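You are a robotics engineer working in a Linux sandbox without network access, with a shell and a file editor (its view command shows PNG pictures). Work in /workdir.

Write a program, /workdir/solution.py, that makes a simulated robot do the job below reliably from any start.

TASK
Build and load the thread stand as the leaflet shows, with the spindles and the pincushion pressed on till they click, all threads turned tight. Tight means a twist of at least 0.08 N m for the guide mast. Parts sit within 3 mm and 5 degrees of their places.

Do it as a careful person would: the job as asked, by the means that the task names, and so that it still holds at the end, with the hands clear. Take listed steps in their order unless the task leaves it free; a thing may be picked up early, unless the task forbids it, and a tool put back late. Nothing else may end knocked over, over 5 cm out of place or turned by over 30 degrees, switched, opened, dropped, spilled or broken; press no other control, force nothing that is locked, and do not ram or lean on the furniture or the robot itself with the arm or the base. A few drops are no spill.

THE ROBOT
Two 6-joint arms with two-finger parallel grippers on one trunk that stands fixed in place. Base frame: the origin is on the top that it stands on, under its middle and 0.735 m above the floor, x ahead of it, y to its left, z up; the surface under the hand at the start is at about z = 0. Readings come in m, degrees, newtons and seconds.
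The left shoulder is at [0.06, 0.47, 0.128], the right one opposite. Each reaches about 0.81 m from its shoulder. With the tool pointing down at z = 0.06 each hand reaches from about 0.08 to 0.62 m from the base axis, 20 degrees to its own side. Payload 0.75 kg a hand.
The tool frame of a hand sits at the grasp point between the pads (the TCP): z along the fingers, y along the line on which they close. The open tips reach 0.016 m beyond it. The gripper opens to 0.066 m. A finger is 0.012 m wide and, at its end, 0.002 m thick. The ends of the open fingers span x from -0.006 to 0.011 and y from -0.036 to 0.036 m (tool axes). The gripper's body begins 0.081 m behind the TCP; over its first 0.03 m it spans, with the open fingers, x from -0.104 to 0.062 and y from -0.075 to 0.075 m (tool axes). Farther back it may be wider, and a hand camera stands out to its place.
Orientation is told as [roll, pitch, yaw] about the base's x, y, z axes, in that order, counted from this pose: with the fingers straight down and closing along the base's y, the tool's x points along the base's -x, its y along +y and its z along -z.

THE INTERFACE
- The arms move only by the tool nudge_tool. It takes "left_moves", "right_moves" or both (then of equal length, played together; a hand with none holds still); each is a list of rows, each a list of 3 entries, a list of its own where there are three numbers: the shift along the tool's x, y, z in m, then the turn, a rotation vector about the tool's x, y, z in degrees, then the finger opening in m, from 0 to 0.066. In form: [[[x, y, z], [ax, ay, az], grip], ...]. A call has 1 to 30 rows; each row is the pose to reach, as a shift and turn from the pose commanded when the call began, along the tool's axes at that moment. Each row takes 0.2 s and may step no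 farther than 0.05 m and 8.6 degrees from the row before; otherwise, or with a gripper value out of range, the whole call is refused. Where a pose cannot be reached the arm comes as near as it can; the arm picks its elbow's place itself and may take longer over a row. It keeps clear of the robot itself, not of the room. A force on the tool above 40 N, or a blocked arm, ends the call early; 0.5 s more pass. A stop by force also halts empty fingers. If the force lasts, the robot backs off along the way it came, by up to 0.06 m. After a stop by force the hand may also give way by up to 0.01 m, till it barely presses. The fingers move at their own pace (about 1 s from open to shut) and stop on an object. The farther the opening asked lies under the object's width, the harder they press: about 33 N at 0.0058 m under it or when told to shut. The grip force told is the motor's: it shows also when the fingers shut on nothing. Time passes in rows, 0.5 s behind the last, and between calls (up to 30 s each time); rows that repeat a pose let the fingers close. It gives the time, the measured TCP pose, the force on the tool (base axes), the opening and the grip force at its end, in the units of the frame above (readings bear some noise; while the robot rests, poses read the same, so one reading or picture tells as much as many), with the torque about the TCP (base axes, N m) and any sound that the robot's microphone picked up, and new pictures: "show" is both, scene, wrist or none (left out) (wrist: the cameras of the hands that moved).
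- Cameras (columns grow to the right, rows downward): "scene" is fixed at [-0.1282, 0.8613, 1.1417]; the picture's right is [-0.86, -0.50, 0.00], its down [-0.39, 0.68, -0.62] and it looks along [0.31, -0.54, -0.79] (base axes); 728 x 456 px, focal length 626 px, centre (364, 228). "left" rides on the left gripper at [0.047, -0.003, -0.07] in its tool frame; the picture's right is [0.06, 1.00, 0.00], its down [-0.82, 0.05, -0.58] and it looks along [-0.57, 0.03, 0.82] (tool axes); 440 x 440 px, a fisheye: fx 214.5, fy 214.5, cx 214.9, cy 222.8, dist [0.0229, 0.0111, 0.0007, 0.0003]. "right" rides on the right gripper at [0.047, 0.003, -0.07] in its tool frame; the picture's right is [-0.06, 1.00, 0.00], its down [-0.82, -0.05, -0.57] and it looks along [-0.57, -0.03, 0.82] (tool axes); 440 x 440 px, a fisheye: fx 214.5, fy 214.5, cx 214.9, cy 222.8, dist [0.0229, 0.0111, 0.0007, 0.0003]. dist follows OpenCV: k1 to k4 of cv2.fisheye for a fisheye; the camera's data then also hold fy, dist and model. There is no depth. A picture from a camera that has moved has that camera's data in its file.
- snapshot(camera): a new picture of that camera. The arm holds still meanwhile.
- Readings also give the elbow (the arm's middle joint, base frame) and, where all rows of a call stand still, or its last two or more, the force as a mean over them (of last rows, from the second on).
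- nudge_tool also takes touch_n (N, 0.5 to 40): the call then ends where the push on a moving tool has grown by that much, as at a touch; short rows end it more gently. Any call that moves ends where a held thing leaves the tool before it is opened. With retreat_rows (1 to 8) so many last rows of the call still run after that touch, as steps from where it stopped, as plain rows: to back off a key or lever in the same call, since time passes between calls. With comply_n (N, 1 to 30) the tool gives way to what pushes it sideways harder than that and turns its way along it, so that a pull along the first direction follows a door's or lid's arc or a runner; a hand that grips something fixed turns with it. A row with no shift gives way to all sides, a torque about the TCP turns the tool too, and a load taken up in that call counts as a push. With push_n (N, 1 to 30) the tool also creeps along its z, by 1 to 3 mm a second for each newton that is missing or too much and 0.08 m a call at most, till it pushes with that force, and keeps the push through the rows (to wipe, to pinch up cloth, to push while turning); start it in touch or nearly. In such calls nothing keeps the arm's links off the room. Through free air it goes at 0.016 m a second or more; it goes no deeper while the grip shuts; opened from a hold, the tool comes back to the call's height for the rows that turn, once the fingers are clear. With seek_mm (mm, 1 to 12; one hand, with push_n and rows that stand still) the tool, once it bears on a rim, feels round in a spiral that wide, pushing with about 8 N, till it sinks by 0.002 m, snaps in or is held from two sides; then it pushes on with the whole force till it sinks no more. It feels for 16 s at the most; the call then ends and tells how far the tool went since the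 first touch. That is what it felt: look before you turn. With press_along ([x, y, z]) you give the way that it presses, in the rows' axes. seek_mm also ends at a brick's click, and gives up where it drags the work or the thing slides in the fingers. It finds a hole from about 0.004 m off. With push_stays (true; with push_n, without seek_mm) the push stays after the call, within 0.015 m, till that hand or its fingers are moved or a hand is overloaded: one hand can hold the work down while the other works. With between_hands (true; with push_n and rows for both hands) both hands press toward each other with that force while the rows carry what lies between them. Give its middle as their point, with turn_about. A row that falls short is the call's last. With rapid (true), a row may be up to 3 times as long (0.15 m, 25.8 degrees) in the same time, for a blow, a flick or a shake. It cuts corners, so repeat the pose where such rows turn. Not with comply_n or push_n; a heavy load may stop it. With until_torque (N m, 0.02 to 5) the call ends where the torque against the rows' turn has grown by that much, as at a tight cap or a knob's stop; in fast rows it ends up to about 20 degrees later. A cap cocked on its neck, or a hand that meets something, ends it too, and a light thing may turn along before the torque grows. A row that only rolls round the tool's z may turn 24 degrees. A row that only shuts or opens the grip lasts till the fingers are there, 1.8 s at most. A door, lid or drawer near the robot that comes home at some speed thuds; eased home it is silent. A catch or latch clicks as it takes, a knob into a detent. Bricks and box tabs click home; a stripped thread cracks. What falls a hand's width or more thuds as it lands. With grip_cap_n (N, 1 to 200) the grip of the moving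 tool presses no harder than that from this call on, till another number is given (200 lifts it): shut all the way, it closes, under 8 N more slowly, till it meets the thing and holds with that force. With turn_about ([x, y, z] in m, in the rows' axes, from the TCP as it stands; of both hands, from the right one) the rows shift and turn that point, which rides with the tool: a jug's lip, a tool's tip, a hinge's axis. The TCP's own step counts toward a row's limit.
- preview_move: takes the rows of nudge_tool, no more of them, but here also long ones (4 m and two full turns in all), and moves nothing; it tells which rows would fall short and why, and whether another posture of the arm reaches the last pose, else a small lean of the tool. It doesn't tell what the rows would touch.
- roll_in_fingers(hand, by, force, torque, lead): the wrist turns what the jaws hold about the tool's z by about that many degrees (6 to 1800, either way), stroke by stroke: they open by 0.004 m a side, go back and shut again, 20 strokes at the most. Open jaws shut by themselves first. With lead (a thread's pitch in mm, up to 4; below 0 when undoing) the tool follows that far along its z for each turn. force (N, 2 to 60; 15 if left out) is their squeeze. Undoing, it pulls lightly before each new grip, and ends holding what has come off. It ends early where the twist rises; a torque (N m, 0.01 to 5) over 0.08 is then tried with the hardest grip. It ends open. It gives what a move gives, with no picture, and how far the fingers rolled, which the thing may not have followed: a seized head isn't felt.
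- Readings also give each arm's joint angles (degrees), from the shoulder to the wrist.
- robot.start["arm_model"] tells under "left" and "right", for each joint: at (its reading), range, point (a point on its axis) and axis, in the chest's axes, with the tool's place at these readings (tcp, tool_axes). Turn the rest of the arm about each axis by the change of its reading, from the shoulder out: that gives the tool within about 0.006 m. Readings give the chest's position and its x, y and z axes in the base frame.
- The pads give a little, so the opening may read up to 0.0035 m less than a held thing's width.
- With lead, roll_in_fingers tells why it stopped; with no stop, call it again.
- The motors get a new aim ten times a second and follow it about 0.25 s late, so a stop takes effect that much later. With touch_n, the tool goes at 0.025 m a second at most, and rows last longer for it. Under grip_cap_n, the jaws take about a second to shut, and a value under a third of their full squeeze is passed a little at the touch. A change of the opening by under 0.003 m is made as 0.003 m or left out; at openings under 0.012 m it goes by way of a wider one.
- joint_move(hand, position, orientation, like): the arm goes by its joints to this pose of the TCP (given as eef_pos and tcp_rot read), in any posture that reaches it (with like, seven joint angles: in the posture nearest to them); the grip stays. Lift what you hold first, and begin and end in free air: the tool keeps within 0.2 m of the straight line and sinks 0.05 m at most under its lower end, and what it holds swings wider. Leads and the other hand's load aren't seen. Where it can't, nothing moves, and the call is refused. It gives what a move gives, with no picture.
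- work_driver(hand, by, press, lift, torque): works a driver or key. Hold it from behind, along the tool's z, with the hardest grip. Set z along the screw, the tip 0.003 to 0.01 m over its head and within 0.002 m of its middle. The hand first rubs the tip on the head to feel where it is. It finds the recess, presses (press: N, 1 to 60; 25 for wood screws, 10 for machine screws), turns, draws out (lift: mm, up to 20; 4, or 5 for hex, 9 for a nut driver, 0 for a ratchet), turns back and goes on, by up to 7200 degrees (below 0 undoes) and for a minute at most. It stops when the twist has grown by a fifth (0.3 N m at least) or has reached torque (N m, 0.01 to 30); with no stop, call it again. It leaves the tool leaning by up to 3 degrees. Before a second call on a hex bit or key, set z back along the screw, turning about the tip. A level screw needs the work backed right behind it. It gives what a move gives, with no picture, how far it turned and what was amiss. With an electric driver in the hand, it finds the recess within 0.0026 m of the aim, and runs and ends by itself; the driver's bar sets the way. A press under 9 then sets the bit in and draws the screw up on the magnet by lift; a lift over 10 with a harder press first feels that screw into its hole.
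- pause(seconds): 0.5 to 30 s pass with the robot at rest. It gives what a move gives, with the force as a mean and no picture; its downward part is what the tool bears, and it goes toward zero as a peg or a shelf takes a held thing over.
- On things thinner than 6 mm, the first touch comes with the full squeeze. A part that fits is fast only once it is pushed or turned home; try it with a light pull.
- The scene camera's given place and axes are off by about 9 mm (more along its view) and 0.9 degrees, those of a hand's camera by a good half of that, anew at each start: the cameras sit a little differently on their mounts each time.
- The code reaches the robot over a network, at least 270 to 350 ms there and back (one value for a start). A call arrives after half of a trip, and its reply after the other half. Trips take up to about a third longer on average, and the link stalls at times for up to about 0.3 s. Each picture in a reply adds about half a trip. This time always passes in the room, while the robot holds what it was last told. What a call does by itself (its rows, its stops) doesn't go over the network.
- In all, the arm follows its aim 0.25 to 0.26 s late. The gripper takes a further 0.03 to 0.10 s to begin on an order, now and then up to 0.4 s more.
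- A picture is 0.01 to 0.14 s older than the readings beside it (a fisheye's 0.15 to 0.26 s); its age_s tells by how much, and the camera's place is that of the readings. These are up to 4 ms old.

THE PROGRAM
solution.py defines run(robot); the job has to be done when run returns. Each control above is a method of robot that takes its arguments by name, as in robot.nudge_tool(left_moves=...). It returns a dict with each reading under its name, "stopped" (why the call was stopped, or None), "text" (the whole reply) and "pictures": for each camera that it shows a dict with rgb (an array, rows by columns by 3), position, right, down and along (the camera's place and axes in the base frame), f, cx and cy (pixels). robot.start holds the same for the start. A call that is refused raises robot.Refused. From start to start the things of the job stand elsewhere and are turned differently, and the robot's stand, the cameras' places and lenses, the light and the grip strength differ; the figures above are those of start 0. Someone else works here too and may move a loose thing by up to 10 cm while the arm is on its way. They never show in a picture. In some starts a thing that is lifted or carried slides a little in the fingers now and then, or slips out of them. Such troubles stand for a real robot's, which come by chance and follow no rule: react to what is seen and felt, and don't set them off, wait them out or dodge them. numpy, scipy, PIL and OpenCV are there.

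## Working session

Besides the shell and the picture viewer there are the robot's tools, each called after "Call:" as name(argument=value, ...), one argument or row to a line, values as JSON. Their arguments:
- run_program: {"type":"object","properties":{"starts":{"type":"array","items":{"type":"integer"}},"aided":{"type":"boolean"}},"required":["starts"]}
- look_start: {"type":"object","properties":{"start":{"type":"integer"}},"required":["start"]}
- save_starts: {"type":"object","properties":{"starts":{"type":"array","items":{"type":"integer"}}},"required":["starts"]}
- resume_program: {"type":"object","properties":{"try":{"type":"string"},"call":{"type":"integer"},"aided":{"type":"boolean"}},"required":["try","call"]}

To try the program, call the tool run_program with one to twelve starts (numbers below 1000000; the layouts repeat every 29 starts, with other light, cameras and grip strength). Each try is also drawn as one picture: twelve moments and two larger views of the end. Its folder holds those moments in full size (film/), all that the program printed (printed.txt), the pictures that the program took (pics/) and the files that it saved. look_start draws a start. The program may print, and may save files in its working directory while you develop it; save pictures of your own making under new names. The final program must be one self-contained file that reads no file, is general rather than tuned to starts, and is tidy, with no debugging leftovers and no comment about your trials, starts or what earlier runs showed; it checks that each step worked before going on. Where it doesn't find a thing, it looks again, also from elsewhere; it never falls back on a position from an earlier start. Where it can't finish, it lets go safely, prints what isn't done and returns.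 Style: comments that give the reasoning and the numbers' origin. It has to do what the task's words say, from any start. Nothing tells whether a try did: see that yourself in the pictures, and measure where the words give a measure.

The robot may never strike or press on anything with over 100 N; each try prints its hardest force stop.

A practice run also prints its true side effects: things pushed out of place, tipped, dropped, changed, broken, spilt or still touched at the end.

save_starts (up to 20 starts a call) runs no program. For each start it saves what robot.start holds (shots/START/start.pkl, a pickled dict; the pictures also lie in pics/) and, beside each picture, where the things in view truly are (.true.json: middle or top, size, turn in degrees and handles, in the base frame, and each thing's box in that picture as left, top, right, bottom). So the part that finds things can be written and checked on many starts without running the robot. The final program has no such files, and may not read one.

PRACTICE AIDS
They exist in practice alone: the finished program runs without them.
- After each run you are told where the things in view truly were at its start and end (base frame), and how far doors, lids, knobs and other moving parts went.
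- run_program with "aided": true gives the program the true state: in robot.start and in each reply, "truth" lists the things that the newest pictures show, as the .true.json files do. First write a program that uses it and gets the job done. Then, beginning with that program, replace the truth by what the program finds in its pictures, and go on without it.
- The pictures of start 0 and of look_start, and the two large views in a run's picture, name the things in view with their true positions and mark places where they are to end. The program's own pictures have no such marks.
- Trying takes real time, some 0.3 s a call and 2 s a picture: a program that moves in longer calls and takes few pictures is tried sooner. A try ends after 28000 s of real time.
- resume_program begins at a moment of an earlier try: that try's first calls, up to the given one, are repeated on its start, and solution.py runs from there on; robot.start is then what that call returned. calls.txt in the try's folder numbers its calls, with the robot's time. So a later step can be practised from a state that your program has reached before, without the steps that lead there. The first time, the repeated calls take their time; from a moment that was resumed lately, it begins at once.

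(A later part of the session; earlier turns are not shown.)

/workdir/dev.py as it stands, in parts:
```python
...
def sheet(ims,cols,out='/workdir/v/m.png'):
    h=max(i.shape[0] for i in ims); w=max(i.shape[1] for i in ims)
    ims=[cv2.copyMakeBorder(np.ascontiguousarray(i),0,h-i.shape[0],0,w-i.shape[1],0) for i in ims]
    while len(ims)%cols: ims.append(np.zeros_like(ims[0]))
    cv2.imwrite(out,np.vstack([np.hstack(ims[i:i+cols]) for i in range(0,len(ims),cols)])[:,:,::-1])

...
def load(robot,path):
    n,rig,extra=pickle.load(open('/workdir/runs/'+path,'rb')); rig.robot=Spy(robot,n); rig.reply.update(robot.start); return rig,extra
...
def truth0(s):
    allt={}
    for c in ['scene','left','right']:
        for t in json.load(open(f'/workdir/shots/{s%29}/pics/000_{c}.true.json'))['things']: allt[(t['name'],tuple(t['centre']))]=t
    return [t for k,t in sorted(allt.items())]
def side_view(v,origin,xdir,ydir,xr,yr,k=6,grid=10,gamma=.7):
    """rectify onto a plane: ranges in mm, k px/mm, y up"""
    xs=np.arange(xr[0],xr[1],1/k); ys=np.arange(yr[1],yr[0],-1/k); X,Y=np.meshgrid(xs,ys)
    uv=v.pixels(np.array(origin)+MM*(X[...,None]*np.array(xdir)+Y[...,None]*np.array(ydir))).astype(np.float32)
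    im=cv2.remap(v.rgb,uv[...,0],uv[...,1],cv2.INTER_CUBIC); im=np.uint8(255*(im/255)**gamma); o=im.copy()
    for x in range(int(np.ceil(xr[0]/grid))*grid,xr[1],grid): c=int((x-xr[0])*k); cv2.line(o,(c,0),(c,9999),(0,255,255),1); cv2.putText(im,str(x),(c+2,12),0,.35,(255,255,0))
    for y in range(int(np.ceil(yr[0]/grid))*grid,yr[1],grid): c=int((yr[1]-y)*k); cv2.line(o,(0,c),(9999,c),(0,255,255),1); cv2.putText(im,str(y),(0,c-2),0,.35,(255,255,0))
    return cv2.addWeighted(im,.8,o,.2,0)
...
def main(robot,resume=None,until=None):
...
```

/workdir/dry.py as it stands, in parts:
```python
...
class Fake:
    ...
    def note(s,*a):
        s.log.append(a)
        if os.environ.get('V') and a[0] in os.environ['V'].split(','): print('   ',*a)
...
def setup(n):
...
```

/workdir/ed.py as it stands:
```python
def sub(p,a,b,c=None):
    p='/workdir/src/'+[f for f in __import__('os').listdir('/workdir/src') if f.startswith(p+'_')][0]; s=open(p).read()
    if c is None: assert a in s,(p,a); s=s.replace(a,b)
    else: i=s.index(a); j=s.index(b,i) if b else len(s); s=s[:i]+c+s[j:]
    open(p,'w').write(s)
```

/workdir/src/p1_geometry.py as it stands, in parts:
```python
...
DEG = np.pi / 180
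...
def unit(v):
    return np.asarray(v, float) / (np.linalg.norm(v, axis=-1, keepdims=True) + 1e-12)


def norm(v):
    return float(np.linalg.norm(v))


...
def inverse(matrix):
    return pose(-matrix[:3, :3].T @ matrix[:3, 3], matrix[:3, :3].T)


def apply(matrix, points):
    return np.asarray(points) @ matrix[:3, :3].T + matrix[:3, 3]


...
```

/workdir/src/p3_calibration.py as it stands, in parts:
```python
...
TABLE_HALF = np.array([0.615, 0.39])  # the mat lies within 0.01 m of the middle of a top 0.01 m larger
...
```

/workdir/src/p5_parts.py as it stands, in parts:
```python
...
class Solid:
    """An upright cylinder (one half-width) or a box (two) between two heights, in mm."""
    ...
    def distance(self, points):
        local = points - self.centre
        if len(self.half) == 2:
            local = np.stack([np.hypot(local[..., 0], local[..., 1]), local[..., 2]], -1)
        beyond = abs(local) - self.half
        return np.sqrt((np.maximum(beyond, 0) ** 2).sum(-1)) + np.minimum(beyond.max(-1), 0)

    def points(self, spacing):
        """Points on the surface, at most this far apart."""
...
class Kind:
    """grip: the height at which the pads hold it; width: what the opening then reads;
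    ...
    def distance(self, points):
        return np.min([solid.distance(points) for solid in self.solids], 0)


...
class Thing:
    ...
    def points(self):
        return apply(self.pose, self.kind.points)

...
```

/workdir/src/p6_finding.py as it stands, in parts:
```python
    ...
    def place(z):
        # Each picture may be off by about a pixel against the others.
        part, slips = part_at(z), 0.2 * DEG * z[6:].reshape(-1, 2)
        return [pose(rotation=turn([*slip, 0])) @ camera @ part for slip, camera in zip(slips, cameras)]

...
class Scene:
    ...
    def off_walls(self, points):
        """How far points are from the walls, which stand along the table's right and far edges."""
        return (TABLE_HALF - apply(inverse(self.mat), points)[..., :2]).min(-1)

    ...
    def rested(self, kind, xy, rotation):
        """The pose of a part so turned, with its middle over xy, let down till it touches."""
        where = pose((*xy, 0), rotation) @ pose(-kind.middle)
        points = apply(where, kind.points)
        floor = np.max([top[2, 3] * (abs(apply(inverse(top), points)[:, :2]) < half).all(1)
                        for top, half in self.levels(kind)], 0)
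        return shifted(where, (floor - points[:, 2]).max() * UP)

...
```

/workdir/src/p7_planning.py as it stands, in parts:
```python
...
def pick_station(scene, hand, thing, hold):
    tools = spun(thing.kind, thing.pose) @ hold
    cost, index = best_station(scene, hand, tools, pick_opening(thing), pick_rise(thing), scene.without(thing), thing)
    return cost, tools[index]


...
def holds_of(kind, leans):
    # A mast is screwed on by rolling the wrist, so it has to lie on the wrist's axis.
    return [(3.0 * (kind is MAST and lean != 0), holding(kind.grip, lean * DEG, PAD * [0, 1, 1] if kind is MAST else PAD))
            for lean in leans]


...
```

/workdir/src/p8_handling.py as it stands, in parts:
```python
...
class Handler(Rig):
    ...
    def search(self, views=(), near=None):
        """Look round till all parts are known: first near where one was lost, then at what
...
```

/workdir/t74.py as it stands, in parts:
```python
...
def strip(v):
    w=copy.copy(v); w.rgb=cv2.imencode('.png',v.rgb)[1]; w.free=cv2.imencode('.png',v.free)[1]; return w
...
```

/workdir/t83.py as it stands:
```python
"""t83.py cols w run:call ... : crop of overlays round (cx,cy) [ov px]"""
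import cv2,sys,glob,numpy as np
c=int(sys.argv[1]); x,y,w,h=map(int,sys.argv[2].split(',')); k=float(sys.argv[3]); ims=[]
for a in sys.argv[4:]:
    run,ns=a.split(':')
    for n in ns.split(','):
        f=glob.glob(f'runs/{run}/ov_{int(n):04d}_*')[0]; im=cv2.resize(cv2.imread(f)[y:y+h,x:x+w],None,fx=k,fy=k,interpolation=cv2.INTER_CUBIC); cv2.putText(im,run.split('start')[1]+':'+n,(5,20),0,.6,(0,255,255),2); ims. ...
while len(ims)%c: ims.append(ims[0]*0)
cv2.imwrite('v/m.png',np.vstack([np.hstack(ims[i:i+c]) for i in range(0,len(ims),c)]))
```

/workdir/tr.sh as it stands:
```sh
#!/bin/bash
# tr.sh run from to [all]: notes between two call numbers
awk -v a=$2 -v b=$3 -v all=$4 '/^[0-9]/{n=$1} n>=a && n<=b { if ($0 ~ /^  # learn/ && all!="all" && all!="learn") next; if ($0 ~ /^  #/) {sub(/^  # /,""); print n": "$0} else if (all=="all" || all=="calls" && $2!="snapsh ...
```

```bash
cd /workdir && cat > t101.py <<'E'
from dev import *
ims=[]
for s in (0,7,20,13):
    st=pickle.load(open(f'shots/{s}/start.pkl','rb')); p=st['pictures']['scene']
    class V: pass
    v=V(); v.rgb=p['rgb']
    R=np.array([p['right'],p['down'],p['along']]); P=np.array(p['position'])
    v.pixels=lambda X,R=R,P=P,p=p:((X-P)@R.T)[...,:2]/((X-P)@R.T)[...,2:]*p['f']+[p['cx'],p['cy']]
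    a=unit(np.cross(UP,P*[1,1,0]))
    ims.append(side_view(v,(0,0,0),a,UP,(-160,160),(-60,760),k=1,grid=40))
    print(s,P,a)
sheet(ims,4)
E
python3 t101.py; grep -n "TABLE_HALF\|MAT_HALF *=" src/*.py
```

```text
0 [-0.13  0.86  1.14] [-0.99 -0.15  0.  ]
7 [-0.01  0.53  0.83] [-1.   -0.02  0.  ]
20 [-0.69  1.05  1.15] [-0.84 -0.55  0.  ]
13 [-0.7   1.07  1.16] [-0.84 -0.55  0.  ]
src/p3_calibration.py:7:MAT_HALF = np.array([0.429, 0.169])
src/p3_calibration.py:9:TABLE_HALF = np.array([0.615, 0.39])  # the mat lies within 0.01 m of the middle of a top 0.01 m larger
src/p6_finding.py:232:        return (TABLE_HALF - abs(apply(inverse(self.mat), points)[..., :2])).min(-1)
src/p6_finding.py:236:        return (TABLE_HALF - apply(inverse(self.mat), points)[..., :2]).min(-1)
```

View /workdir/v/m.png

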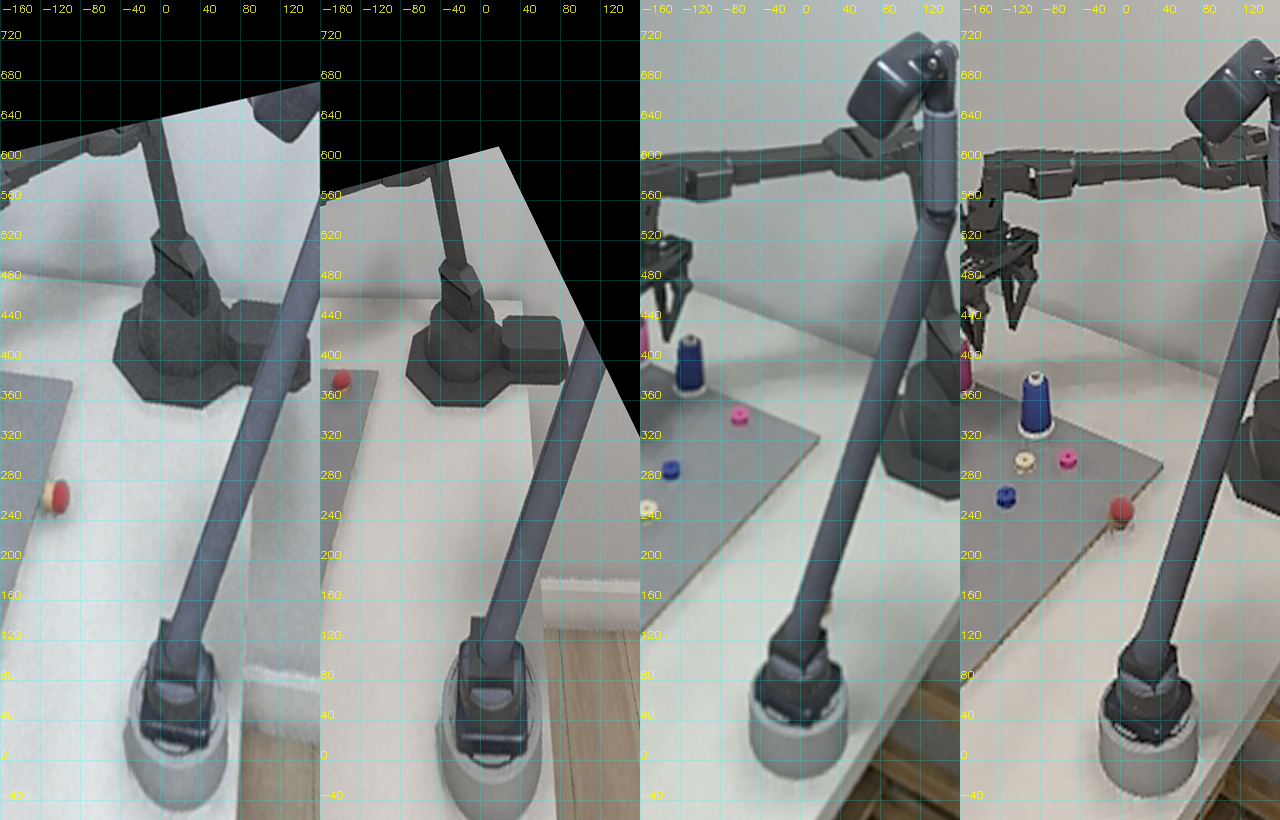

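```bash
cd /workdir && cat ed.py && python3 - <<'E'
from ed import sub
sub('p5','POST = Kind("post", None, [Solid(65, 0, 600)])','POST = Kind("post", None, [Solid(54, 0, 50), Solid(48, 50, 75), Solid(36, 75, 125), Solid((60, 22), 125, 450, -40)])')
sub('p6','np.arange(0.05, 0.8, CELL)','np.arange(TABLE_NEAR, 0.8, CELL)')
sub('p6','''        return (TABLE_HALF - abs(apply(inverse(self.mat), points)[..., :2])).min(-1)''','''        left = TABLE_HALF[0] + apply(inverse(self.mat), points)[..., 0]
        return np.min([self.off_walls(points), left, points[..., 0] - TABLE_NEAR], 0)''')
E
sed -n 1,15p src/p3_calibration.py; cat dry.py | head -60
```

```text
def sub(p,a,b,c=None):
    p='/workdir/src/'+[f for f in __import__('os').listdir('/workdir/src') if f.startswith(p+'_')][0]; s=open(p).read()
    if c is None: assert a in s,(p,a); s=s.replace(a,b)
    else: i=s.index(a); j=s.index(b,i) if b else len(s); s=s[:i]+c+s[j:]
    open(p,'w').write(s)
# ----------------------------------------------------------------------------
# Calibration: one Kalman filter for both arms' errors, the cameras' mounts, the
# mat and the stand's base plate. Every picture that shows them improves it.
# ----------------------------------------------------------------------------
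# The mat and the plate, measured in rectified pictures. The plate's x runs along it
# toward the pincushion's peg, its y from the bobbin pins toward the masts' studs.
MAT_HALF = np.array([0.429, 0.169])
MAT_TOP = 0.009
TABLE_HALF = np.array([0.615, 0.39])  # the mat lies within 0.01 m of the middle of a top 0.01 m larger
PLATE_HALF = np.array([0.130, 0.065])
PLATE_TOP = 0.014
HOLES = [np.array([x, 0.0, PLATE_TOP]) for x in (-0.068, 0.0, 0.068)]
HOLE_RADIUS = 0.004
PINS = [np.array([x, -0.046, PLATE_TOP]) for x in (-0.068, 0.0, 0.068)]
STUDS = [np.array([x, 0.047, PLATE_TOP]) for x in (-0.110, 0.110)]
from dev import *
import dev
dev.PLAY=np.zeros(6); dev.STIFFNESS=STIFFNESS*100; Arm.command=lambda s,j,sl:forward(s.hand,j)
F=pickle.load(open('/workdir/found.pkl','rb'))
class Fake:
    Refused=KeyError
    def __init__(s,n):
        s.start=pickle.load(open(f'/workdir/shots/{n}/start.pkl','rb')); s.T={h:posture(h,*REST) for h in SIDE}; s.w={h:.066 for h in SIDE}; s.rows=0; s.calls=0; s.log=[]; s.held={}
        s.start.update(s.reply())
    def reply(s):
        r={'stopped':None}
        for h,T in s.T.items(): r.update({h+'_eef_pos':T[:3,3],h+'_tcp_rot':Rotation.from_matrix(T[:3,:3]@TOOL_DOWN).as_euler('xyz',True),h+'_width':s.w[h],h+'_ft_force':[0,0,0]})
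        return r
    def nudge_tool(s,**k):
        s.calls+=1
        for h in SIDE:
            R=k.get(h+'_moves')
            if R:
                P=[np.eye(4)]+[from_twist(np.r_[r[0],np.array(r[1])*DEG]) for r in R]; s.rows+=len(R)
                for a,b in zip(P,P[1:]):
                    t=to_twist(inverse(a)@b); assert norm(t[:3])<.05 and norm(t[3:])<8.6*DEG,t
                s.T[h]=s.T[h]@P[-1]; s.w[h]=max(R[-1][2],s.held.get(h,.005))
        return dict(s.reply(),heard=None)
    def roll_in_fingers(s,**k): s.w[k['hand']]=.066; return dict(s.reply(),stopped='twist')
    def note(s,*a):
        s.log.append(a)
        if os.environ.get('V') and a[0] in os.environ['V'].split(','): print('   ',*a)
class Dry(Builder):
    def see(s,arm): return None
    def sight(s,arm,t):
        if 90*DEG<t.tilt<120*DEG: t.pose=s.scene.rested(t.kind,t.middle[:2],about_z(np.arctan2(*t.pose[1::-1,2]))@about_y(t.kind.rests[0]))
    def sight_load(s,*a,**k): return True
    def shifted_in_hand(s,*a): return False
    def press(s,arm,n,*a): s.done.add(n)
    def sight_plate(s,*a): pass
    def confirm(s,*a): pass
    def creep_down(s,arm,goal,point,depth,within=.001,spin=False): return Builder.creep_down(s,arm,goal,point,.003 if within==np.inf else depth,within,spin)
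    def screw(s,arm,n): s.robot.held.pop(arm.hand,0); arm.set_grip(.022); s.done.add(n); s.lift(arm,.07)
    def pick(s,m): s.robot.held[m.hand]=m.thing.kind.width; return Builder.pick(s,m)
    def let_go(s,arm,*a): s.robot.held.pop(arm.hand,0); return Builder.let_go(s,arm,*a)
    def recover(s,*a): raise RuntimeError('trouble')
def setup(n):
    b=Dry(Fake(n)); T=truth0(n); sc=b.scene; cal=b.calibration; by=lambda k:[t for t in T if t['name']==k]
    m=np.array([t['centre'] for t in by('guide mast')]); my=.05 if m[:,1].max()>.39 else 0 if m[:,1].max()>.34 else -.05
    cal.doubt('mat',.01,.01,(.38,my,-np.pi/2)); p=by('thread stand base')[0]; cal.doubt('plate',.01,.01,(*p['centre'][:2],p['yaw']*DEG))
    sc.things+=[Thing(EASEL,sc.mat@pose((0,MAT_HALF[1]+.029,-MAT_TOP),turn(-30*DEG*EX))@pose((.02,0,0))),sc.plate]; sc.update()
    def add(k,t):
        H=list(sc.lying(k,t['centre'][:2],t.get('yaw',0)*DEG)); sc.things.append(Thing(k,min(H,key=lambda h:abs(angle_between(h[0][:3,2],UP)/DEG-t['tilt']))[0]))
    for t in by('cone holder'): add(HOLDER,t)
    rng=np.random.default_rng(n)
    for K,name in((CONES,'quilting thread cone'),(BOBBINS,'large metal bobbin')):
        for i,t in zip(rng.permutation(3),by(name)): add(K[i],t)
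    add(BAR,by('thread guide bar')[0])
    if n in F: sc.things.append(Thing(CUSHION,dict(F[n])['pincushion']))
    else: add(CUSHION,dict(centre=(.159,.078),tilt=180) if n==18 else dict(centre=(.265,-.2),tilt=0))
    R=Thing(RACK,flat_pose(*m.mean(0)[:2],np.pi/2,MAT_TOP)); sc.things.append(R)
    for k,x in RACK_SLOTS: t=Thing(k,None); t.carrier,t.seat=R,pose((x,0,RACK_FLOOR)); sc.things.append(t)
    sc.update(); return b
if __name__=='__main__':
  for n in map(int,sys.argv[1:]):
```

```bash
cd /workdir && python3 - <<'E'
from ed import sub
sub('p3',"PLATE_HALF = np.array([0.130, 0.065])","TABLE_NEAR = -0.06  # the x of its near edge, which lies just behind the robot's post\nPLATE_HALF = np.array([0.130, 0.065])")
E
cat > t102.py <<'E'
from dry import *
b=setup(0); sc=b.scene; sc.things=[t for t in sc.things if t.kind in (POST,FOOT,EASEL)]
xs=np.arange(-0.04,0.72,.04); ys=np.arange(-0.56,0.66,.04)
kind=CUSHION
G={}
for x in xs[::-1]:
    row=''
    for y in ys[::-1]:
        t=Thing(kind,sc.rested(kind,(x,y),np.eye(3)))
        if min(o.distance(t.points).min() for o in sc.things)<0: row+=' #'; continue
        c={h:min(pick_station(sc,h,t,hold)[0] for _,hold in holds_of(kind,range(-50,51,20))) for h in SIDE}
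        row+=' '+('B' if max(c.values())<np.inf else 'L' if c['left']<np.inf else 'R' if c['right']<np.inf else '.')
    print('%5.2f'%x,row,flush=True)
P=[]
for s in range(29):
    for t in truth0(s):
        if t['name'] in('cone holder','quilting thread cone','large metal bobbin','thread guide bar') or 'cushion' in t['name']: P.append((t['name'],*t['centre'][:2]))
for x in xs[::-1]:
    print('%5.2f'%x,''.join('%2s'%(min(9,sum(abs(p[1]-x)<=.02 and abs(p[2]-y)<=.02 for p in P)) or '.') for y in ys[::-1]))
E
time python3 t102.py
```

```text
 0.68  L L L L L L L L L L . . . . . . . . . . . . R R R R R R R R .
 0.64  L L L L L L L L L L # # # # # # # # # # # R R R R R R R R R .
 0.60  L L L L L L L L L L # # # # # # # # # # # # R R R R R R R R .
 0.56  L L L L L L L L L L L L L L L B B B R R R R R R R R R R R R .
 0.52  L L L L L L L L L L L L L L B B B B B R R R R R R R R R R R .
 0.48  L L L L L L L L L L L L L B B B B B B B R R R R R R R R R R .
 0.44  L L L L L L L L L L L L B B B B B B B B B R R R R R R R R R .
 0.40  L L L L L L L L L L L L B B B B B B B B B R R R R R R R R R .
 0.36  L L L L L L L L L L L B B B B B B B B B B B R R R R R R R R .
 0.32  L L L L L L L L L L L B B B B B B B B B B B R R R R R R R R .
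 0.28  L L L L L L L L L L L B B B B B B B B B B B R R R R R R R R .
 0.24  L L L L L L L L L L B B B B B B B B B B B B B R R R R R R R .
 0.20  L L L L L L L L L L B B B B B B B B B B B B B R R R R R . R .
 0.16  L L L # # # # L L L B B B B B B B B B B B B B R R R # # # # .
 0.12  L L # # # # # # L L B B B B B B B B B B B B B R R # # # # # #
 0.08  L L # # # # # # L L B B B B B B B B B B B B B R R # # # # # #
 0.04  L L # # # # # # L L B B B B B # # # B B B B B R R # # # # # #
 0.00  L L # # # # # # L L B B B B L # # # R B B B B R R # # # # # #
-0.04  L L L # # # # L L L B B B L L # # # R R B B B R R R # # # # .
 0.68  . . . . . . 1 . . . . . . . . . . . . . . . . . . . . . . . .
 0.64  . . . . . . . . . . . . . . . . . . . . . . . . . . . . . . .
 0.60  . . . . . 1 . . . . . . . . . . . . . . . . . 1 . . . . . . .
 0.56  . . . . 2 2 3 2 3 1 . 1 . . . . . . . . . 1 2 5 3 2 2 . . . .
 0.52  . . . . 2 1 1 . 1 1 . . . . 2 2 2 1 1 2 4 2 2 2 . 4 3 . 1 1 .
 0.48  . . 1 . . . . . . . . . . 1 . 1 1 1 . . 2 . . 2 2 1 1 1 1 . .
 0.44  . . . . 4 . 1 . . . . . . . . . . . . 2 3 3 1 . . 4 4 . 3 . .
 0.40  . . . . 6 5 3 4 3 1 . . . . . . . . 1 . 1 2 . . 1 . 1 2 1 . .
 0.36  . . . . 2 2 2 1 3 3 3 4 4 . 1 . . . . 7 3 7 3 5 5 9 1 . . . .
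 0.32  . . . . . 1 3 3 . 1 2 1 . . . . . . 1 4 5 7 4 2 9 8 . 3 . . .
 0.28  . . . . . 2 1 . . . . . . . . . . . . . . . . . . . . . . . .
 0.24  . . . . . . 1 3 3 3 1 1 1 1 1 . . . . . . . . . . . . . . . .
 0.20  . . . . . . . . 1 4 . 1 3 . . . . . . . . . . . . . . . . . .
 0.16  . . . . . . . . . . . . . 1 . . . . . . . . . . . . . . . . .
 0.12  . . . . . . . . . . . . . . . . . . . . . . . . . . . . . . .
 0.08  . . . . . . . . . . . . . . . . . . . . . . . . . . . . . . .
 0.04  . . . . . . . . . . . . . . . . . . . . . . . . . . . . . . .
 0.00  . . . . . . . . . . . . . . . . . . . . . . . . . . . . . . .
-0.04  . . . . . . . . . . . . . . . . . . . . . . . . . . . . . . .
real	1m6.815s
user	1m6.725s
sys	0m0.068s
```

```bash
cd /workdir && cat sol_main.py && cat > solution.py <<'E'
import sys; sys.path.insert(0,'/workdir')
import dev
def run(robot): dev.main(robot, resume='032_start20/cp_trouble2_273.pkl', until=3)
E
```

```text
import sys
sys.path.insert(0,'/workdir')
import dev
def run(robot):
    dev.main(robot)
```

Call:
resume_program(
  try="032_start20",
  call=273,
  aided=true,
)

```text
start 20: the program ran to its end; ended at 1083 s after 357 calls; force stops 0; side effects: none; picture: runs/033_start20/film.png
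truly, at the start (base frame, m): thread stand base middle [0.38, 0.05, 0.024], turned -90.0 degrees; cone holder middle [0.34, 0.469, 0.024], turned 108.0 degrees; quilting thread cone middle [0.422, -0.365, 0.042], turned 53.0 degrees; large metal bobbin middle [0.333, -0.211, 0.015], turned 151.0 degrees; cone holder middle [0.542, 0.44, 0.024], turned 38.0 degrees; quilting thread cone middle [0.509, 0.007, 0.042], turned -49.0 degrees; large metal bobbin middle [0.312, -0.137, 0.015], turned 139.0 degrees; cone holder middle [0.377, 0.29, 0.024], turned 87.0 degrees; quilting thread cone middle [0.531, -0.373, 0.042], turned -29.0 degrees; large metal bobbin middle [0.319, -0.344, 0.015], turned 137.0 degrees; thread guide bar middle [0.238, 0.349, 0.014], turned 111.0 degrees; steel spindle middle [0.47, 0.375, 0.058], turned 90.0 degrees; steel spindle middle [0.47, 0.33, 0.058], turned 90.0 degrees; steel spindle middle [0.47, 0.285, 0.058], turned 90.0 degrees; guide mast middle [0.47, 0.42, 0.088], turned 90.0 degrees; guide mast middle [0.47, 0.24, 0.088], turned 90.0 degrees
truly, at the end (base frame, m): thread stand base middle [0.289, 0.175, 0.024], turned -77.0 degrees; cone holder middle [0.34, 0.469, 0.024], turned 108.0 degrees; quilting thread cone middle [0.422, -0.365, 0.042], turned 53.0 degrees; large metal bobbin middle [0.333, -0.211, 0.015], turned 151.0 degrees; cone holder middle [0.542, 0.44, 0.024], turned 37.0 degrees; quilting thread cone middle [0.509, 0.007, 0.042], turned -49.0 degrees; large metal bobbin middle [0.312, -0.137, 0.015], turned 139.0 degrees; cone holder middle [0.377, 0.29, 0.024], turned 87.0 degrees; quilting thread cone middle [0.531, -0.373, 0.042], turned -29.0 degrees; large metal bobbin middle [0.319, -0.344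, 0.015], turned 137.0 degrees; thread guide bar middle [0.146, 0.181, 0.005], turned 104.0 degrees; steel spindle middle [0.469, 0.375, 0.058], turned 90.0 degrees; steel spindle middle [0.469, 0.33, 0.058], turned 90.0 degrees; steel spindle middle [0.469, 0.285, 0.058], turned 90.0 degrees; guide mast middle [0.309, 0.293, 0.098], turned 67.0 degrees; guide mast middle [0.36, 0.079, 0.098], turned 73.0 degrees
pincushion: no pincushion is found
pincushion: the pincushion doesn't go on
pincushion: the pincushion doesn't go on
DONE
calls 630 cpu 44 t 1082.9
```

```bash
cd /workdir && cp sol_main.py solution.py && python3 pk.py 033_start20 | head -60
```

```text
!!273 no pincushion is found | 290 PinR20 -1 IH[ 0.7 -0. 0. -0. -23.7 0. ] 0.83 0.85 -4 -4 -3 -4 -3 -4 !!381 the pincushion doesn't go on -4 -3 -2 IH[-0.3 -0. 0. 0. 15.4 0. ] 0.75 0.76 -2 IH[-0.4 -0.2 0.8 -0. -2.6 0. ] 0.74 0.81 -1 -1 -0 !!483 the pincushion doesn't go on | 510 PinR20 -0 -0 -0 6 P8 P12 P16 P20 d-1 reach[-0.1 -0.25 -0.15] 0.72 reach[ 0.01 -0.59 -0.01] 0.82 P8 <snap@628> P13
```

```bash
cd /workdir && ls runs/033_start20/ov_* | head -40 | xargs -n1 basename | tr '\n' ' '; W=170 ./tr.sh 033_start20 285 330 all | grep -v "^[0-9]* {" | head -40
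```

```text
ov_0281_pincushion.jpg ov_0283_pincushion.jpg ov_0293_pincushion.jpg ov_0296_pincushion.jpg ov_0298_pincushion.jpg ov_0311_pincushion.jpg ov_0322_pincushion.jpg ov_0341_pincushion.jpg ov_0351_pincushion.jpg ov_0361_pincushion.jpg ov_0373_pincushion.jpg ov_0386_pincushion.jpg ov_0388_pincushion.jpg ov_0396_pincushion.jpg ov_0407_pincushion.jpg ov_0423_pincushion.jpg ov_0435_pincushion.jpg ov_0450_pincushion.jpg ov_0467_pincushion.jpg ov_0487_pincushion.jpg ov_0489_pincushion.jpg ov_0498_pincushion.jpg ov_0500_pincushion.jpg ov_0502_pincushion.jpg ov_0513_pincushion.jpg ov_0516_pincushion.jpg ov_0518_pincushion.jpg ov_0532_pincushion.jpg ov_0554_pincushion.jpg ov_0569_pincushion.jpg 285: learn creep [0.85 -0.65 -4.25] behind 0.0 False [-1.8 3.6 -0.2]
286: learn creep [-0.22 -0.25 -3.36] behind 0.0 False [-0.7 5.2 0.6]
287: learn creep [-0.13 -0.26 -2.98] behind 0.9 False [-2.1 4.5 0.2]
288: learn creep [1.18 0.13 -0.8 ] behind 0.0 False [-1.4 4.6 1.3]
289: learn creep [-0.21 -0.58 -0.53] behind 0.6 True [-1.3 3.8 0.9]
290: learn creep [-0.32 -0.29 0.25] behind 0.6 True [-0.7 3.3 1. ]
290: pick pincushion right [-0.32 -0.29 0.25] lean 20
293 snapshot {'camera': 'right'} 
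293: learn [17. 0. 0. 0.] [17 0 0 0] 0.4
293: in hand pincushion [1.9 -0.2 0.7 -0. -0. 0. ] 0.83 0.83
296 snapshot {'camera': 'right'} 
296: learn [13. 124. 0. 0.] [17 138 0 0] 0.8
296: in hand pincushion [0. 0.1 -0. -0. -0.1 0. ] 0.91 0.91
298 snapshot {'camera': 'right'} 
298: learn [11. 114. 0. 0.] [15 121 0 0] 0.7
298: in hand pincushion [0.1 -0. 0.1 -0. -0.1 -0. ] 0.85 0.85
300 snapshot {'camera': 'right'} 
300: learn [11. 102. 0. 0.] [13 109 0 0] 0.6
301: learn creep [-0.24 -0.01 -4.81] behind 0.0 False [1.4 0.7 0.2]
302: learn creep [-0.42 0.74 -2.6 ] behind 0.0 False [2.3 6.7 1.5]
303: learn creep [-0.33 0.84 -1.56] behind 0.0 False [1.4 7.8 3.5]
304: learn creep [-0.33 0.84 -1.56] behind 0.0 False [1.2 3.3 1. ]
305: learn creep [-0.13 -0.05 -1.7 ] behind 0.1 False [1.6 5.2 1. ]
306: learn creep [-0.02 -0.29 -1.42] behind 0.6 True [1.9 7.9 4.1]
307: learn creep [-0.04 -0.34 -1.44] behind 1.4 True [1.4 6.8 4.2]
308: learn creep [-0.04 -0.34 -1.44] behind 2.2 True [1.8 7.5 4.8]
308: peck pincushion 0 [-0.32 0.12] sunk -1.4 [1.8 7.5 4.8]
311 snapshot {'camera': 'right'} 
311: learn [11. 111. 0. 0.] [15 119 0 0] 0.4
311: in hand pincushion [0.7 -0. 0. -0. -23.7 0. ] 0.83 0.85
313 snapshot {'camera': 'right'} 
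313: learn [10. 134. 0. 0.] [13 151 0 0] 1.1
314: learn creep [-1.35 -0.23 -4.53] behind 0.0 False [1.1 6.4 0.7]
315: learn creep [-1.04 -0.04 -4.33] behind 0.0 False [0.2 4.7 -0.3]
316: learn creep [-0.83 0.03 -4.25] behind 0.0 False [1.8 5.8 3.2]
317: learn creep [-0.87 -0.04 -4.16] behind 0.0 False [1. 4.3 3.4]
318: learn creep [-0.65 -0.23 -3.99] behind 0.0 False [0.5 5.1 4.9]
319: learn creep [-0.65 -0.3 -3.92] behind 1.2 False [0.6 4.7 5.6]
319: peck pincushion 1 [0.46 0.92] sunk -3.9 [0.6 4.7 5.6]
322 snapshot {'camera': 'right'} 
```

```bash
cd /workdir && python3 t83.py 5 320,220,240,240 1.1 033_start20:293,298,311,322,341,407,423,435,450,516
```

```text
(no output)
```

View /workdir/v/m.png

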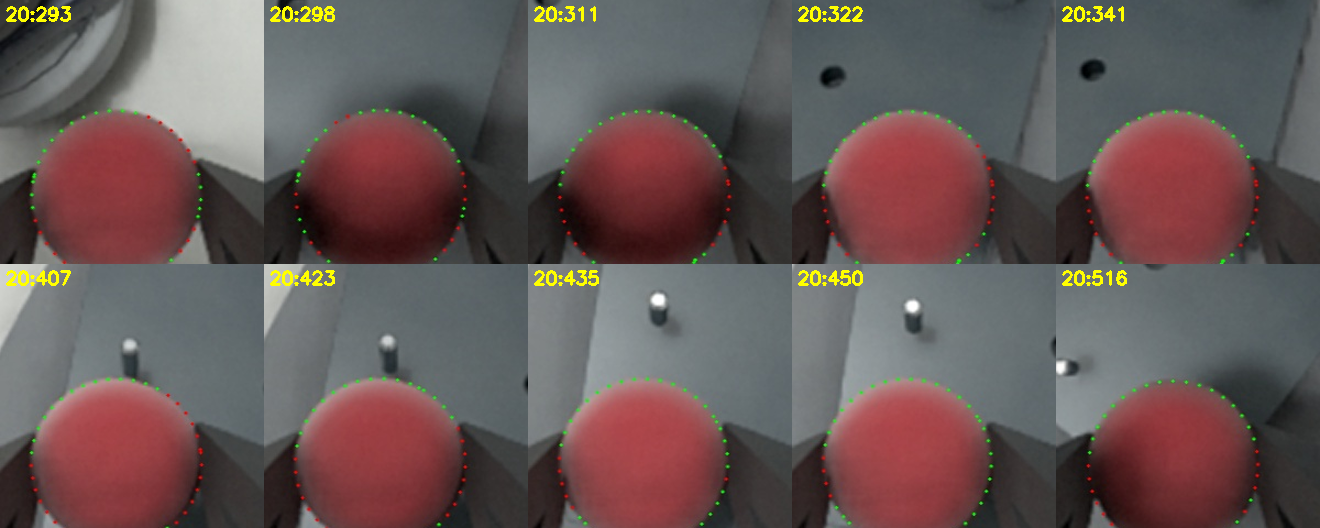

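```bash
cd /workdir && cat > t103.py <<'E'
import re,glob,sys,numpy as np
for f in sorted(glob.glob('runs/%s_start*/trace.txt'%sys.argv[1])):
    L=[l.strip() for l in open(f)]; n=0
    for i,l in enumerate(L):
        if re.match(r'\d+ ',l): n=int(l.split()[0])
        m=re.match(r'# in hand (.*?) \[(.*?)\] (\S+) (\S+)',l)
        if m and m[1] not in('mast','spindle'):
            v=np.array(m[2].split(),float)
            if abs(v[4])>2.5 or np.linalg.norm(v[:3])>3:
                nx=[re.search(r'sunk (\S+)',x)[1] for x in L[i:i+400] if x.startswith('# peck '+m[1])][:4]
                pv=[re.search(r'sunk (\S+)',x)[1] for x in L[max(0,i-30):i] if x.startswith('# peck '+m[1])][-1:]
                print(f[5:16],n,m[1],v[[0,2,4]],m[3],m[4],pv,nx)
E
python3 t103.py 032
```

```text
032_start10 705 blue cone [-3.2 -0.9  0.4] 0.67 0.67 [] ['9.0']
032_start12 756 beige cone [-0.  -3.   0.6] 0.83 0.83 [] ['8.1']
032_start12 834 pink cone [ 0.2  5.8 -1.9] 0.35 0.71 [] ['8.5']
032_start14 864 beige cone [1.4 2.7 0.1] 0.35 0.70 [] ['8.1']
032_start14 1090 beige bobbin [-2.8  1.3  0.1] 0.80 0.80 [] ['7.7']
032_start15 1434 pink bobbin [-2.6  2.1  0.1] 0.89 0.89 [] ['7.5']
032_start17 947 blue cone [-2.4 -2.   0.8] 0.46 0.54 [] ['9.4']
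032_start17 1049 beige cone [ 2.2  2.3 -0.3] 0.40 0.62 [] ['10.2']
032_start18 842 pink cone [-4.2 -0.9  0.7] 0.58 0.59 [] ['8.7']
032_start18 1193 guide bar [-0.1  3.1  0. ] 0.94 0.94 [] ['12.4']
032_start19 965 pink cone [-0.  -3.4  0.1] 0.87 0.87 [] ['8.1']
032_start21 970 pink cone [ 3.  -1.3  0.3] 0.90 0.90 [] ['8.5']
032_start24 720 blue cone [-2.  -3.6 -0.5] 0.69 0.70 [] ['10.4']
032_start24 764 beige cone [-3.  -0.4  0.2] 0.75 0.75 [] ['8.9']
032_start25 260 pincushion [3.  2.5 2.6] 0.63 0.63 [] ['0.2', '-0.0', '-1.6', '-3.0']
032_start25 355 pincushion [-0.8  4.   0.8] 0.65 0.65 [] ['0.2', '-0.0', '-1.6', '-3.0']
032_start25 398 pincushion [ -0.   -0.3 -10. ] 0.68 0.70 ['-0.0'] ['-1.6', '-3.0', '0.4', '0.9']
032_start25 1145 beige cone [ 1.6 -2.8  0.4] 0.84 0.84 [] ['8.8']
032_start9/ 56 guide bar [ 0.3  2.1 -3. ] 0.83 0.88 [] []
032_start9/ 806 blue cone [ 0.8 -3.3 -0.2] 0.90 0.90 [] ['8.0']
032_start9/ 880 beige cone [ 1.2 -3.2 -0.2] 0.85 0.85 [] ['8.7']
032_start9/ 963 pink cone [ 1.1  0.7 -3.9] 0.31 0.77 ['8.3'] ['10.9']
```

```bash
cd /workdir && python3 - <<'E'
from ed import sub
sub('p8',"""        for angle in DEG * np.r_[-40:-10:3, -10:10, 10:41:3]:
""","""        # In the hand, the pincushion shows only its ball, which looks the same however it has swung.
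        for angle in [0] if load.kind is CUSHION else DEG * np.r_[-40:-10:3, -10:10, 10:41:3]:
""")
E
python3 -c "import black" ; python3 -c "import pyflakes"; python3 -c "import pycodestyle"; python3 --version; grep -n "DEBUG\|\.note(" src/p[1-4]*.py; cat src/p1_geometry.py | head -40; cat src/p4_motion.py
```

```text
Python 3.13.15
src/p3_calibration.py:157:            if DEBUG: DEBUG('try', fit, nudged)
src/p3_calibration.py:161:                if DEBUG: DEBUG('note', 'nudged', (factor @ fit.z[:40])[37:] * [1e3, 1e3, 57], fit.found, fit.seen)
src/p3_calibration.py:162:        if DEBUG: DEBUG('learn', fit.found, fit.seen, '%.1f' % norm(fit.z))
import contextlib
import copy
import itertools
import re
from collections import namedtuple

import cv2
import numpy as np
from scipy.ndimage import gaussian_filter, gaussian_filter1d, maximum_filter1d
from scipy.spatial.transform import Rotation

cv2.setNumThreads(1)

# ----------------------------------------------------------------------------
# Rigid motions. A pose is a 4 x 4 matrix; lengths are in m, angles in radians.
# ----------------------------------------------------------------------------
MM = 1e-3
DEG = np.pi / 180
EX, EY, UP = np.eye(3)


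class Trouble(Exception):
    """A step did not work; the text says what was seen or felt."""


def unit(v):
    return np.asarray(v, float) / (np.linalg.norm(v, axis=-1, keepdims=True) + 1e-12)


def norm(v):
    return float(np.linalg.norm(v))


def wrap(angle):
    return (angle + np.pi) % (2 * np.pi) - np.pi


def turn(vector):
    """The rotation matrix of a rotation vector."""
    return cv2.Rodrigues(np.array(vector, float).reshape(3, 1))[0]
# ----------------------------------------------------------------------------
# Moving the arms. All poses here are true poses; the calibration turns them
# into joint readings, and a model of the soft servos turns those into commands.
# ----------------------------------------------------------------------------
OPEN = 0.066
PAD = np.array([0.003, 0.0, 0.011])  # where the pads hold: in their middle, 5 mm from their ends
TIPS = np.array([0.003, 0.0, 0.016])
# Friction leaves a soft joint up to PLAY short of its aim in the way that it last moved.
PLAY = DEG * np.array([0.09, 0.68, 0.22, 0.04, 0.06, 0.02])
# The servos' stiffness in N m per radian, from how far the joints give when the tool pushes.
STIFFNESS = np.array([43, 265, 227, 10, 37, 10])
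MAX_ROWS = 30
# A row may step 0.05 m and 8.6 degrees; taking up the play needs the rest.
ROW_SHIFT, ROW_TURN = 0.028, 4.8 * DEG


class Arm:
    def __init__(self, rig, hand):
        self.rig, self.hand = rig, hand
        self.slack = np.zeros(6)  # how much of the play each command has taken up
        self.aim = self.sent = None  # the joints last aimed at, and the pose sent for them
        self.jitter = np.eye(4)  # by how much the latest picture put the tool off the calibration's model
        self.grip = OPEN
        self.load = None

    @property
    def joints(self):
        return joints_for(self.hand, tool_reading(self.rig.reply, self.hand))

    @property
    def tool(self):
        return self.rig.calibration.tool(self.hand, self.joints) @ self.jitter

    def joints_at(self, tool):
        return self.rig.calibration.joints(self.hand, tool @ inverse(self.jitter))

    @property
    def width(self):
        return self.rig.reply[self.hand + "_width"]

    @property
    def force(self):
        return np.array(self.rig.reply[self.hand + "_ft_force"])

    def command(self, joints, slack):
        """The pose to ask for, for the joints to come to rest so. The arm's weight pulls the
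        shoulder down by about 2.2 degrees for each m of reach, and the elbow by 0.4."""
        reach = norm((apply(forward(self.hand, joints), -0.1 * UP) - SHOULDER[self.hand])[:2])
        return forward(self.hand, joints - DEG * np.array([0, 2.2 * reach, 0.4, 0, 0, 0]) + slack)

    def anchor(self):
        """Take it that nothing pushes on the arm: what is left of the last aim is then an
        error of the model, and the next rows make up for it."""
        self.aim = self.joints
        self.sent = self.command(self.aim, self.slack)

    def _row(self, origin):
        self.sent = self.command(self.aim, self.slack)
        twist = to_twist(inverse(origin) @ self.sent)
        return [list(twist[:3]), list(twist[3:] / DEG), self.grip]

    def rows(self, path):
        """A row for each pose, with the friction's play taken up."""
        self.anchor()
        origin, rows = self.sent, []
        for tool in path:
            aim = self.joints_at(tool)
            change, self.aim = wrap(aim - self.aim), aim
            # The play is taken up faster than the joint moves, but not at once.
            self.slack = np.clip(self.slack + 6 * change, -PLAY, PLAY)
            rows.append(self._row(origin))
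        return rows

    def bear(self, force, point=PAD):
        """Aim the joints so that a point of the tool pushes straight down with this force. A plain
        move down would also push it outward, as the soft joints give way unevenly."""
        if self.sent is None:
            self.anchor()
        joints, origin, rows = self.joints, self.sent, []
        heights = [apply(forward(self.hand, joints + 1e-4 * e), point)[2] for e in [*np.eye(6), np.zeros(6)]]
        give = -force * (heights[:6] - heights[6]) / 1e-4 / STIFFNESS
        first, last = np.r_[self.aim, self.slack], np.r_[joints + give, np.clip(give, -PLAY, PLAY)]
        for both in np.linspace(first, last, 3 + int(abs(last - first).max() / DEG))[1:]:
            self.aim, self.slack = both[:6], both[6:]
            rows.append(self._row(origin))
        return self.nudge(rows[:MAX_ROWS])

    def nudge(self, rows, **options):
        reply = self.rig.call("nudge_tool", **{self.hand + "_moves": rows}, **options)
        if reply["stopped"]:
            self.sent = None
        return reply

    def follow(self, path, **options):
        return self.rig.follow({self.hand: path}, **options)

    def line(self, goal, step=0.02, **options):
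        """Move straight to a pose, step m a row, and ease in over the last rows."""
        path = between(self.tool, goal, min(step, ROW_SHIFT), ROW_TURN)
        before = path[-2] if len(path) > 1 else self.tool
        return self.follow(path[:-1] + between(before, goal, step / 2.5, ROW_TURN / 2.5), **options)

    def fine_turns(self, tool, point, shift, spin=0.0):
        """The turns of the last four joints that shift a point of the tool and spin it about the
        vertical. The first two have too much play for fine moves; the price is a slight tilt."""
        joints = self.joints_at(tool)
        here, *near = (forward(self.hand, joints + 1e-4 * e) for e in [np.zeros(6), *np.eye(6)[2:]])
        effects = [np.r_[apply(there, point) - apply(here, point), yaw_of(there @ inverse(here))] for there in near]
        return np.r_[0, 0, 1e-4 * np.linalg.solve(np.transpose(effects), np.r_[shift, spin])]

    def poised(self, tool, point, height):
        """The pose from which creeping down by this height ends in the given one."""
        joints = self.joints_at(tool) + self.fine_turns(tool, point, height * UP)
        return self.rig.calibration.tool(self.hand, joints) @ self.jitter

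    def creep(self, point, shift, spin=0.0):
        """A step of a millimetre or so. Any longer move ends about a millimetre off, at random."""
        if self.sent is None:
            self.anchor()
        turns = self.fine_turns(self.tool, point, shift, spin)
        self.aim, self.slack = self.aim + turns, np.clip(self.slack + 4 * turns, -PLAY, PLAY) * [0, 0, 1, 1, 1, 1]
        return self.nudge([self._row(self.sent)])["stopped"]

    def miss(self, goal, point=(0, 0, 0)):
        """From where a point of the tool is to where it would be at the goal."""
        return apply(goal, point) - apply(self.tool, point)

    def hold_still(self, rows=1, **options):
        return self.nudge([[[0, 0, 0], [0, 0, 0], self.grip]] * rows, **options)

    def roll(self, angle, sink=0.0, step=23 * DEG, **options):
        """Turn the last joint alone, clockwise as the camera looks, and sink along its axis."""
        count = int(np.ceil(abs(angle) / step)) or 1
        self.sent = None
        return self.nudge([[[0, 0, sink * part], [0, 0, angle / DEG * part], self.grip]
                           for part in np.arange(1, count + 1) / count], **options)

    def roll_to(self, end):
        """The roll that brings the last joint to this angle from its middle."""
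        return end + SIDE[self.hand] * self.joints[5]

    def set_grip(self, opening, **options):
        self.grip = float(np.clip(opening, 0, OPEN))
        return self.hold_still(**options)


class Rig:
    """The robot, its calibration and its latest readings."""

    def __init__(self, robot):
        self.robot, self.reply = robot, dict(robot.start)
        self.calibration = Calibration(robot.start)
        self.arms = {hand: Arm(self, hand) for hand in SIDE}
        self.white = {hand: np.ones(3) for hand in SIDE}  # what grey looks like to each camera

    def call(self, name, **arguments):
        try:
            reply = getattr(self.robot, name)(**arguments)
        except self.robot.Refused as refusal:
            raise Trouble(f"the robot refused a move: {refusal}") from refusal
        self.reply.update(reply)
        return reply

    def follow(self, paths, **options):
        """Move one hand or both along poses; gives the reason if the robot stopped on the way."""
        for first in range(0, min(map(len, paths.values())), MAX_ROWS):
            moves = {hand + "_moves": self.arms[hand].rows(path[first:first + MAX_ROWS])
                     for hand, path in paths.items()}
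            stopped = self.call("nudge_tool", **moves, **options)["stopped"]
            if stopped:
                for hand in paths:
                    self.arms[hand].sent = None
                return stopped
        return None

    def look(self, hand):
        picture = self.robot.snapshot(camera=hand)["pictures"][hand]
        view = View(hand, picture, self.arms[hand].width, self.calibration.mount[hand])
        view.white = self.white[hand]
        self.calibration.locate(view)
        return view

Traceback (most recent call last):
  File "<string>", line 1, in <module>
    import black
ModuleNotFoundError: No module named 'black'
Traceback (most recent call last):
  File "<string>", line 1, in <module>
    import pyflakes
ModuleNotFoundError: No module named 'pyflakes'
Traceback (most recent call last):
  File "<string>", line 1, in <module>
    import pycodestyle
ModuleNotFoundError: No module named 'pycodestyle'
```

```bash
cd /workdir && cat > src/p0_head.py <<'E'
"""Builds and loads the thread stand, in the order of its leaflet: two masts are screwed onto the
studs, the pincushion and three spindles are pressed on till they click, and the cone holders, the
cones, the bobbins and the guide bar are put on.

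The arms are soft and their readings some degrees off, while the parts fit within a millimetre.
So the hands' cameras calibrate the arms all the time, against the mat and the stand's base, and
each part is looked at before it is taken, in the hand and in its place. What goes wrong raises
Trouble; the hands then back off, look round for whatever is missing, and try the step again.
"""
E
cat > build.py <<'E'
"""src/p*.py -> one file without the practice hooks"""
import glob,re,sys,ast
text=''.join(open(f).read() for f in sorted(glob.glob('/workdir/src/p*.py')))
text=re.sub(r'\n    def note\(self, \*words\):\n.*\n','',text)
lines=[l for l in text.split('\n') if not re.match(r'\s*(if DEBUG\b|self\.note\(|DEBUG = None)',l)]
text='\n'.join(lines)
assert 'DEBUG' not in text and 'note(' not in text
tree=ast.parse(text)
out=sys.argv[1] if len(sys.argv)>1 else '/workdir/final.py'
open(out,'w').write(text)
# names that are defined but never used, locals that are never read, long lines
loads={n.id for n in ast.walk(tree) if isinstance(n,ast.Name) and isinstance(n.ctx,ast.Load)}|{n.attr for n in ast.walk(tree) if isinstance(n,ast.Attribute) and isinstance(n.ctx,ast.Load)}
defs={n.name for n in ast.walk(tree) if isinstance(n,(ast.FunctionDef,ast.ClassDef))}|{n.id for n in ast.walk(tree) if isinstance(n,ast.Name) and isinstance(n.ctx,ast.Store)}|{n.attr for n in ast.walk(tree) if isinstance(n,ast.Attribute) and isinstance(n.ctx,ast.Store)}|{(a.asname or a.name) for n in ast.walk(tree) if isinstance(n,(ast.Import,ast.ImportFrom)) for a in n.names}
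print('unused:',sorted(defs-loads-{'run','_','__init__'}))
for f in ast.walk(tree):
    if isinstance(f,ast.FunctionDef):
        N=[n for n in ast.walk(f) if isinstance(n,ast.Name)]
        u=({n.id for n in N if isinstance(n.ctx,ast.Store)}|{a.arg for a in f.args.args})-{n.id for n in N if isinstance(n.ctx,ast.Load)}-{'_','self'}
        if u: print('  unread in',f.name,u)
print(len(lines),'lines;',sum(len(l)>120 for l in lines),'over 120')
E
python3 build.py && python3 -c "import final" && cp final.py bak/final_a.py; for s in 15 17 21 25 14 9; do echo "== $s"; python3 pk.py 032_start$s | tr '|' '\n' | grep '!!' | cut -c1-600; done
```

```text
unused: ['at_height']
2458 lines; 45 over 120
== 15
 158 MasL0 top5 0 5 d-4 STOP@231(stopped in row 7 (left hand): the torque grew by the amount asked; the) tw[0.13 0.09 0.14 0.16] !!246 the pincushion is no longer where it was 
 260 PinR20 -1 -1 -1 -1 -1 -1 -1 !!375 the pincushion doesn't go on -1 -2 -3 -1 -2 -1 -2 !!490 the pincushion doesn't go on 
 1086 BeiConL30 STOP@1088(stopped in row 8 (left hand): the held thing left the tool; the comman) !!1088 the beige cone slipped out of the left hand 
== 17
 309 SpiL0 top4 top4 -2 -2 -3 top2 -2 top2 !!367 the spindle doesn't go on -2 -1 -3 top2 -2 -2 -2 !!442 the spindle doesn't go on -1 IH[ 3.1 -0.2 -0.2 -0.1 4.8 -0. ] 0.74 0.76 top4 -2 7 P8 <snap@500> P12 d-2 
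== 21
 aside !!45 the guide bar is no longer where it was 
 484 SpiL0 top3 -1 -0 0 -1 -0 -1 -1 !!579 the spindle doesn't go on -0 -0 -1 8 <snap@653> d-1 
== 25
 352 PinR31 IH[-0.8 -0. 4. 0. 0.8 0. ] 0.65 0.65 0 -0 IH[ -0. -0.3 -0.3 0.2 -10. -0. ] 0.68 0.70 -2 -3 0 1 -0 !!493 the pincushion doesn't go on 
 526 PinR39 !!532 the base is no longer where it was 6 P8 P12 P16 P20 d1 reach[ 0.56 -1.15 0.44] 0.84 reach[ 0.46 -1.25 0.95] 0.83 P8 P13 <snap@599> P18 
 700 SpiL0 -1 -1 -2 -1 -2 -1 -2 !!787 the spindle doesn't go on -2 -1 -2 -2 7 P8 <snap@864> P12 d-1 
== 14
 675 ConHolL20 <pop@700> 8 d-72 seat3.1/.74 reach[-0.06 -0.09 0.02] 0.61 reach[ 0.3 -0.02 0.04] 0.62 <snap@721> <pop@723> seat0.4/.46 !!724 the spindle isn't fast reach[0.49 0.04 0.05] 0.53 reach[0.85 0.44 0.08] 0.48 <snap@747> P8 
== 9
 877 BeiConL0 IH[ 1.2 -0. -3.2 0. -0.2 -0. ] 0.85 0.85 9 d-3 seat2.6/.79 !!918 the pink cone is no longer where it was 
 929 PinConR18 8 <pop stopped in row 16 (right h@958> !!958 the pink cone sticks on its way down IH[ 1.1 -0.1 0.7 0.1 -3.9 -0. ] 0.31 0.77 reach[-0.29 -0.53 0.05] 0.60 reach[-0.27 -0.25 0.09] 0.60 <snap@994> 
```

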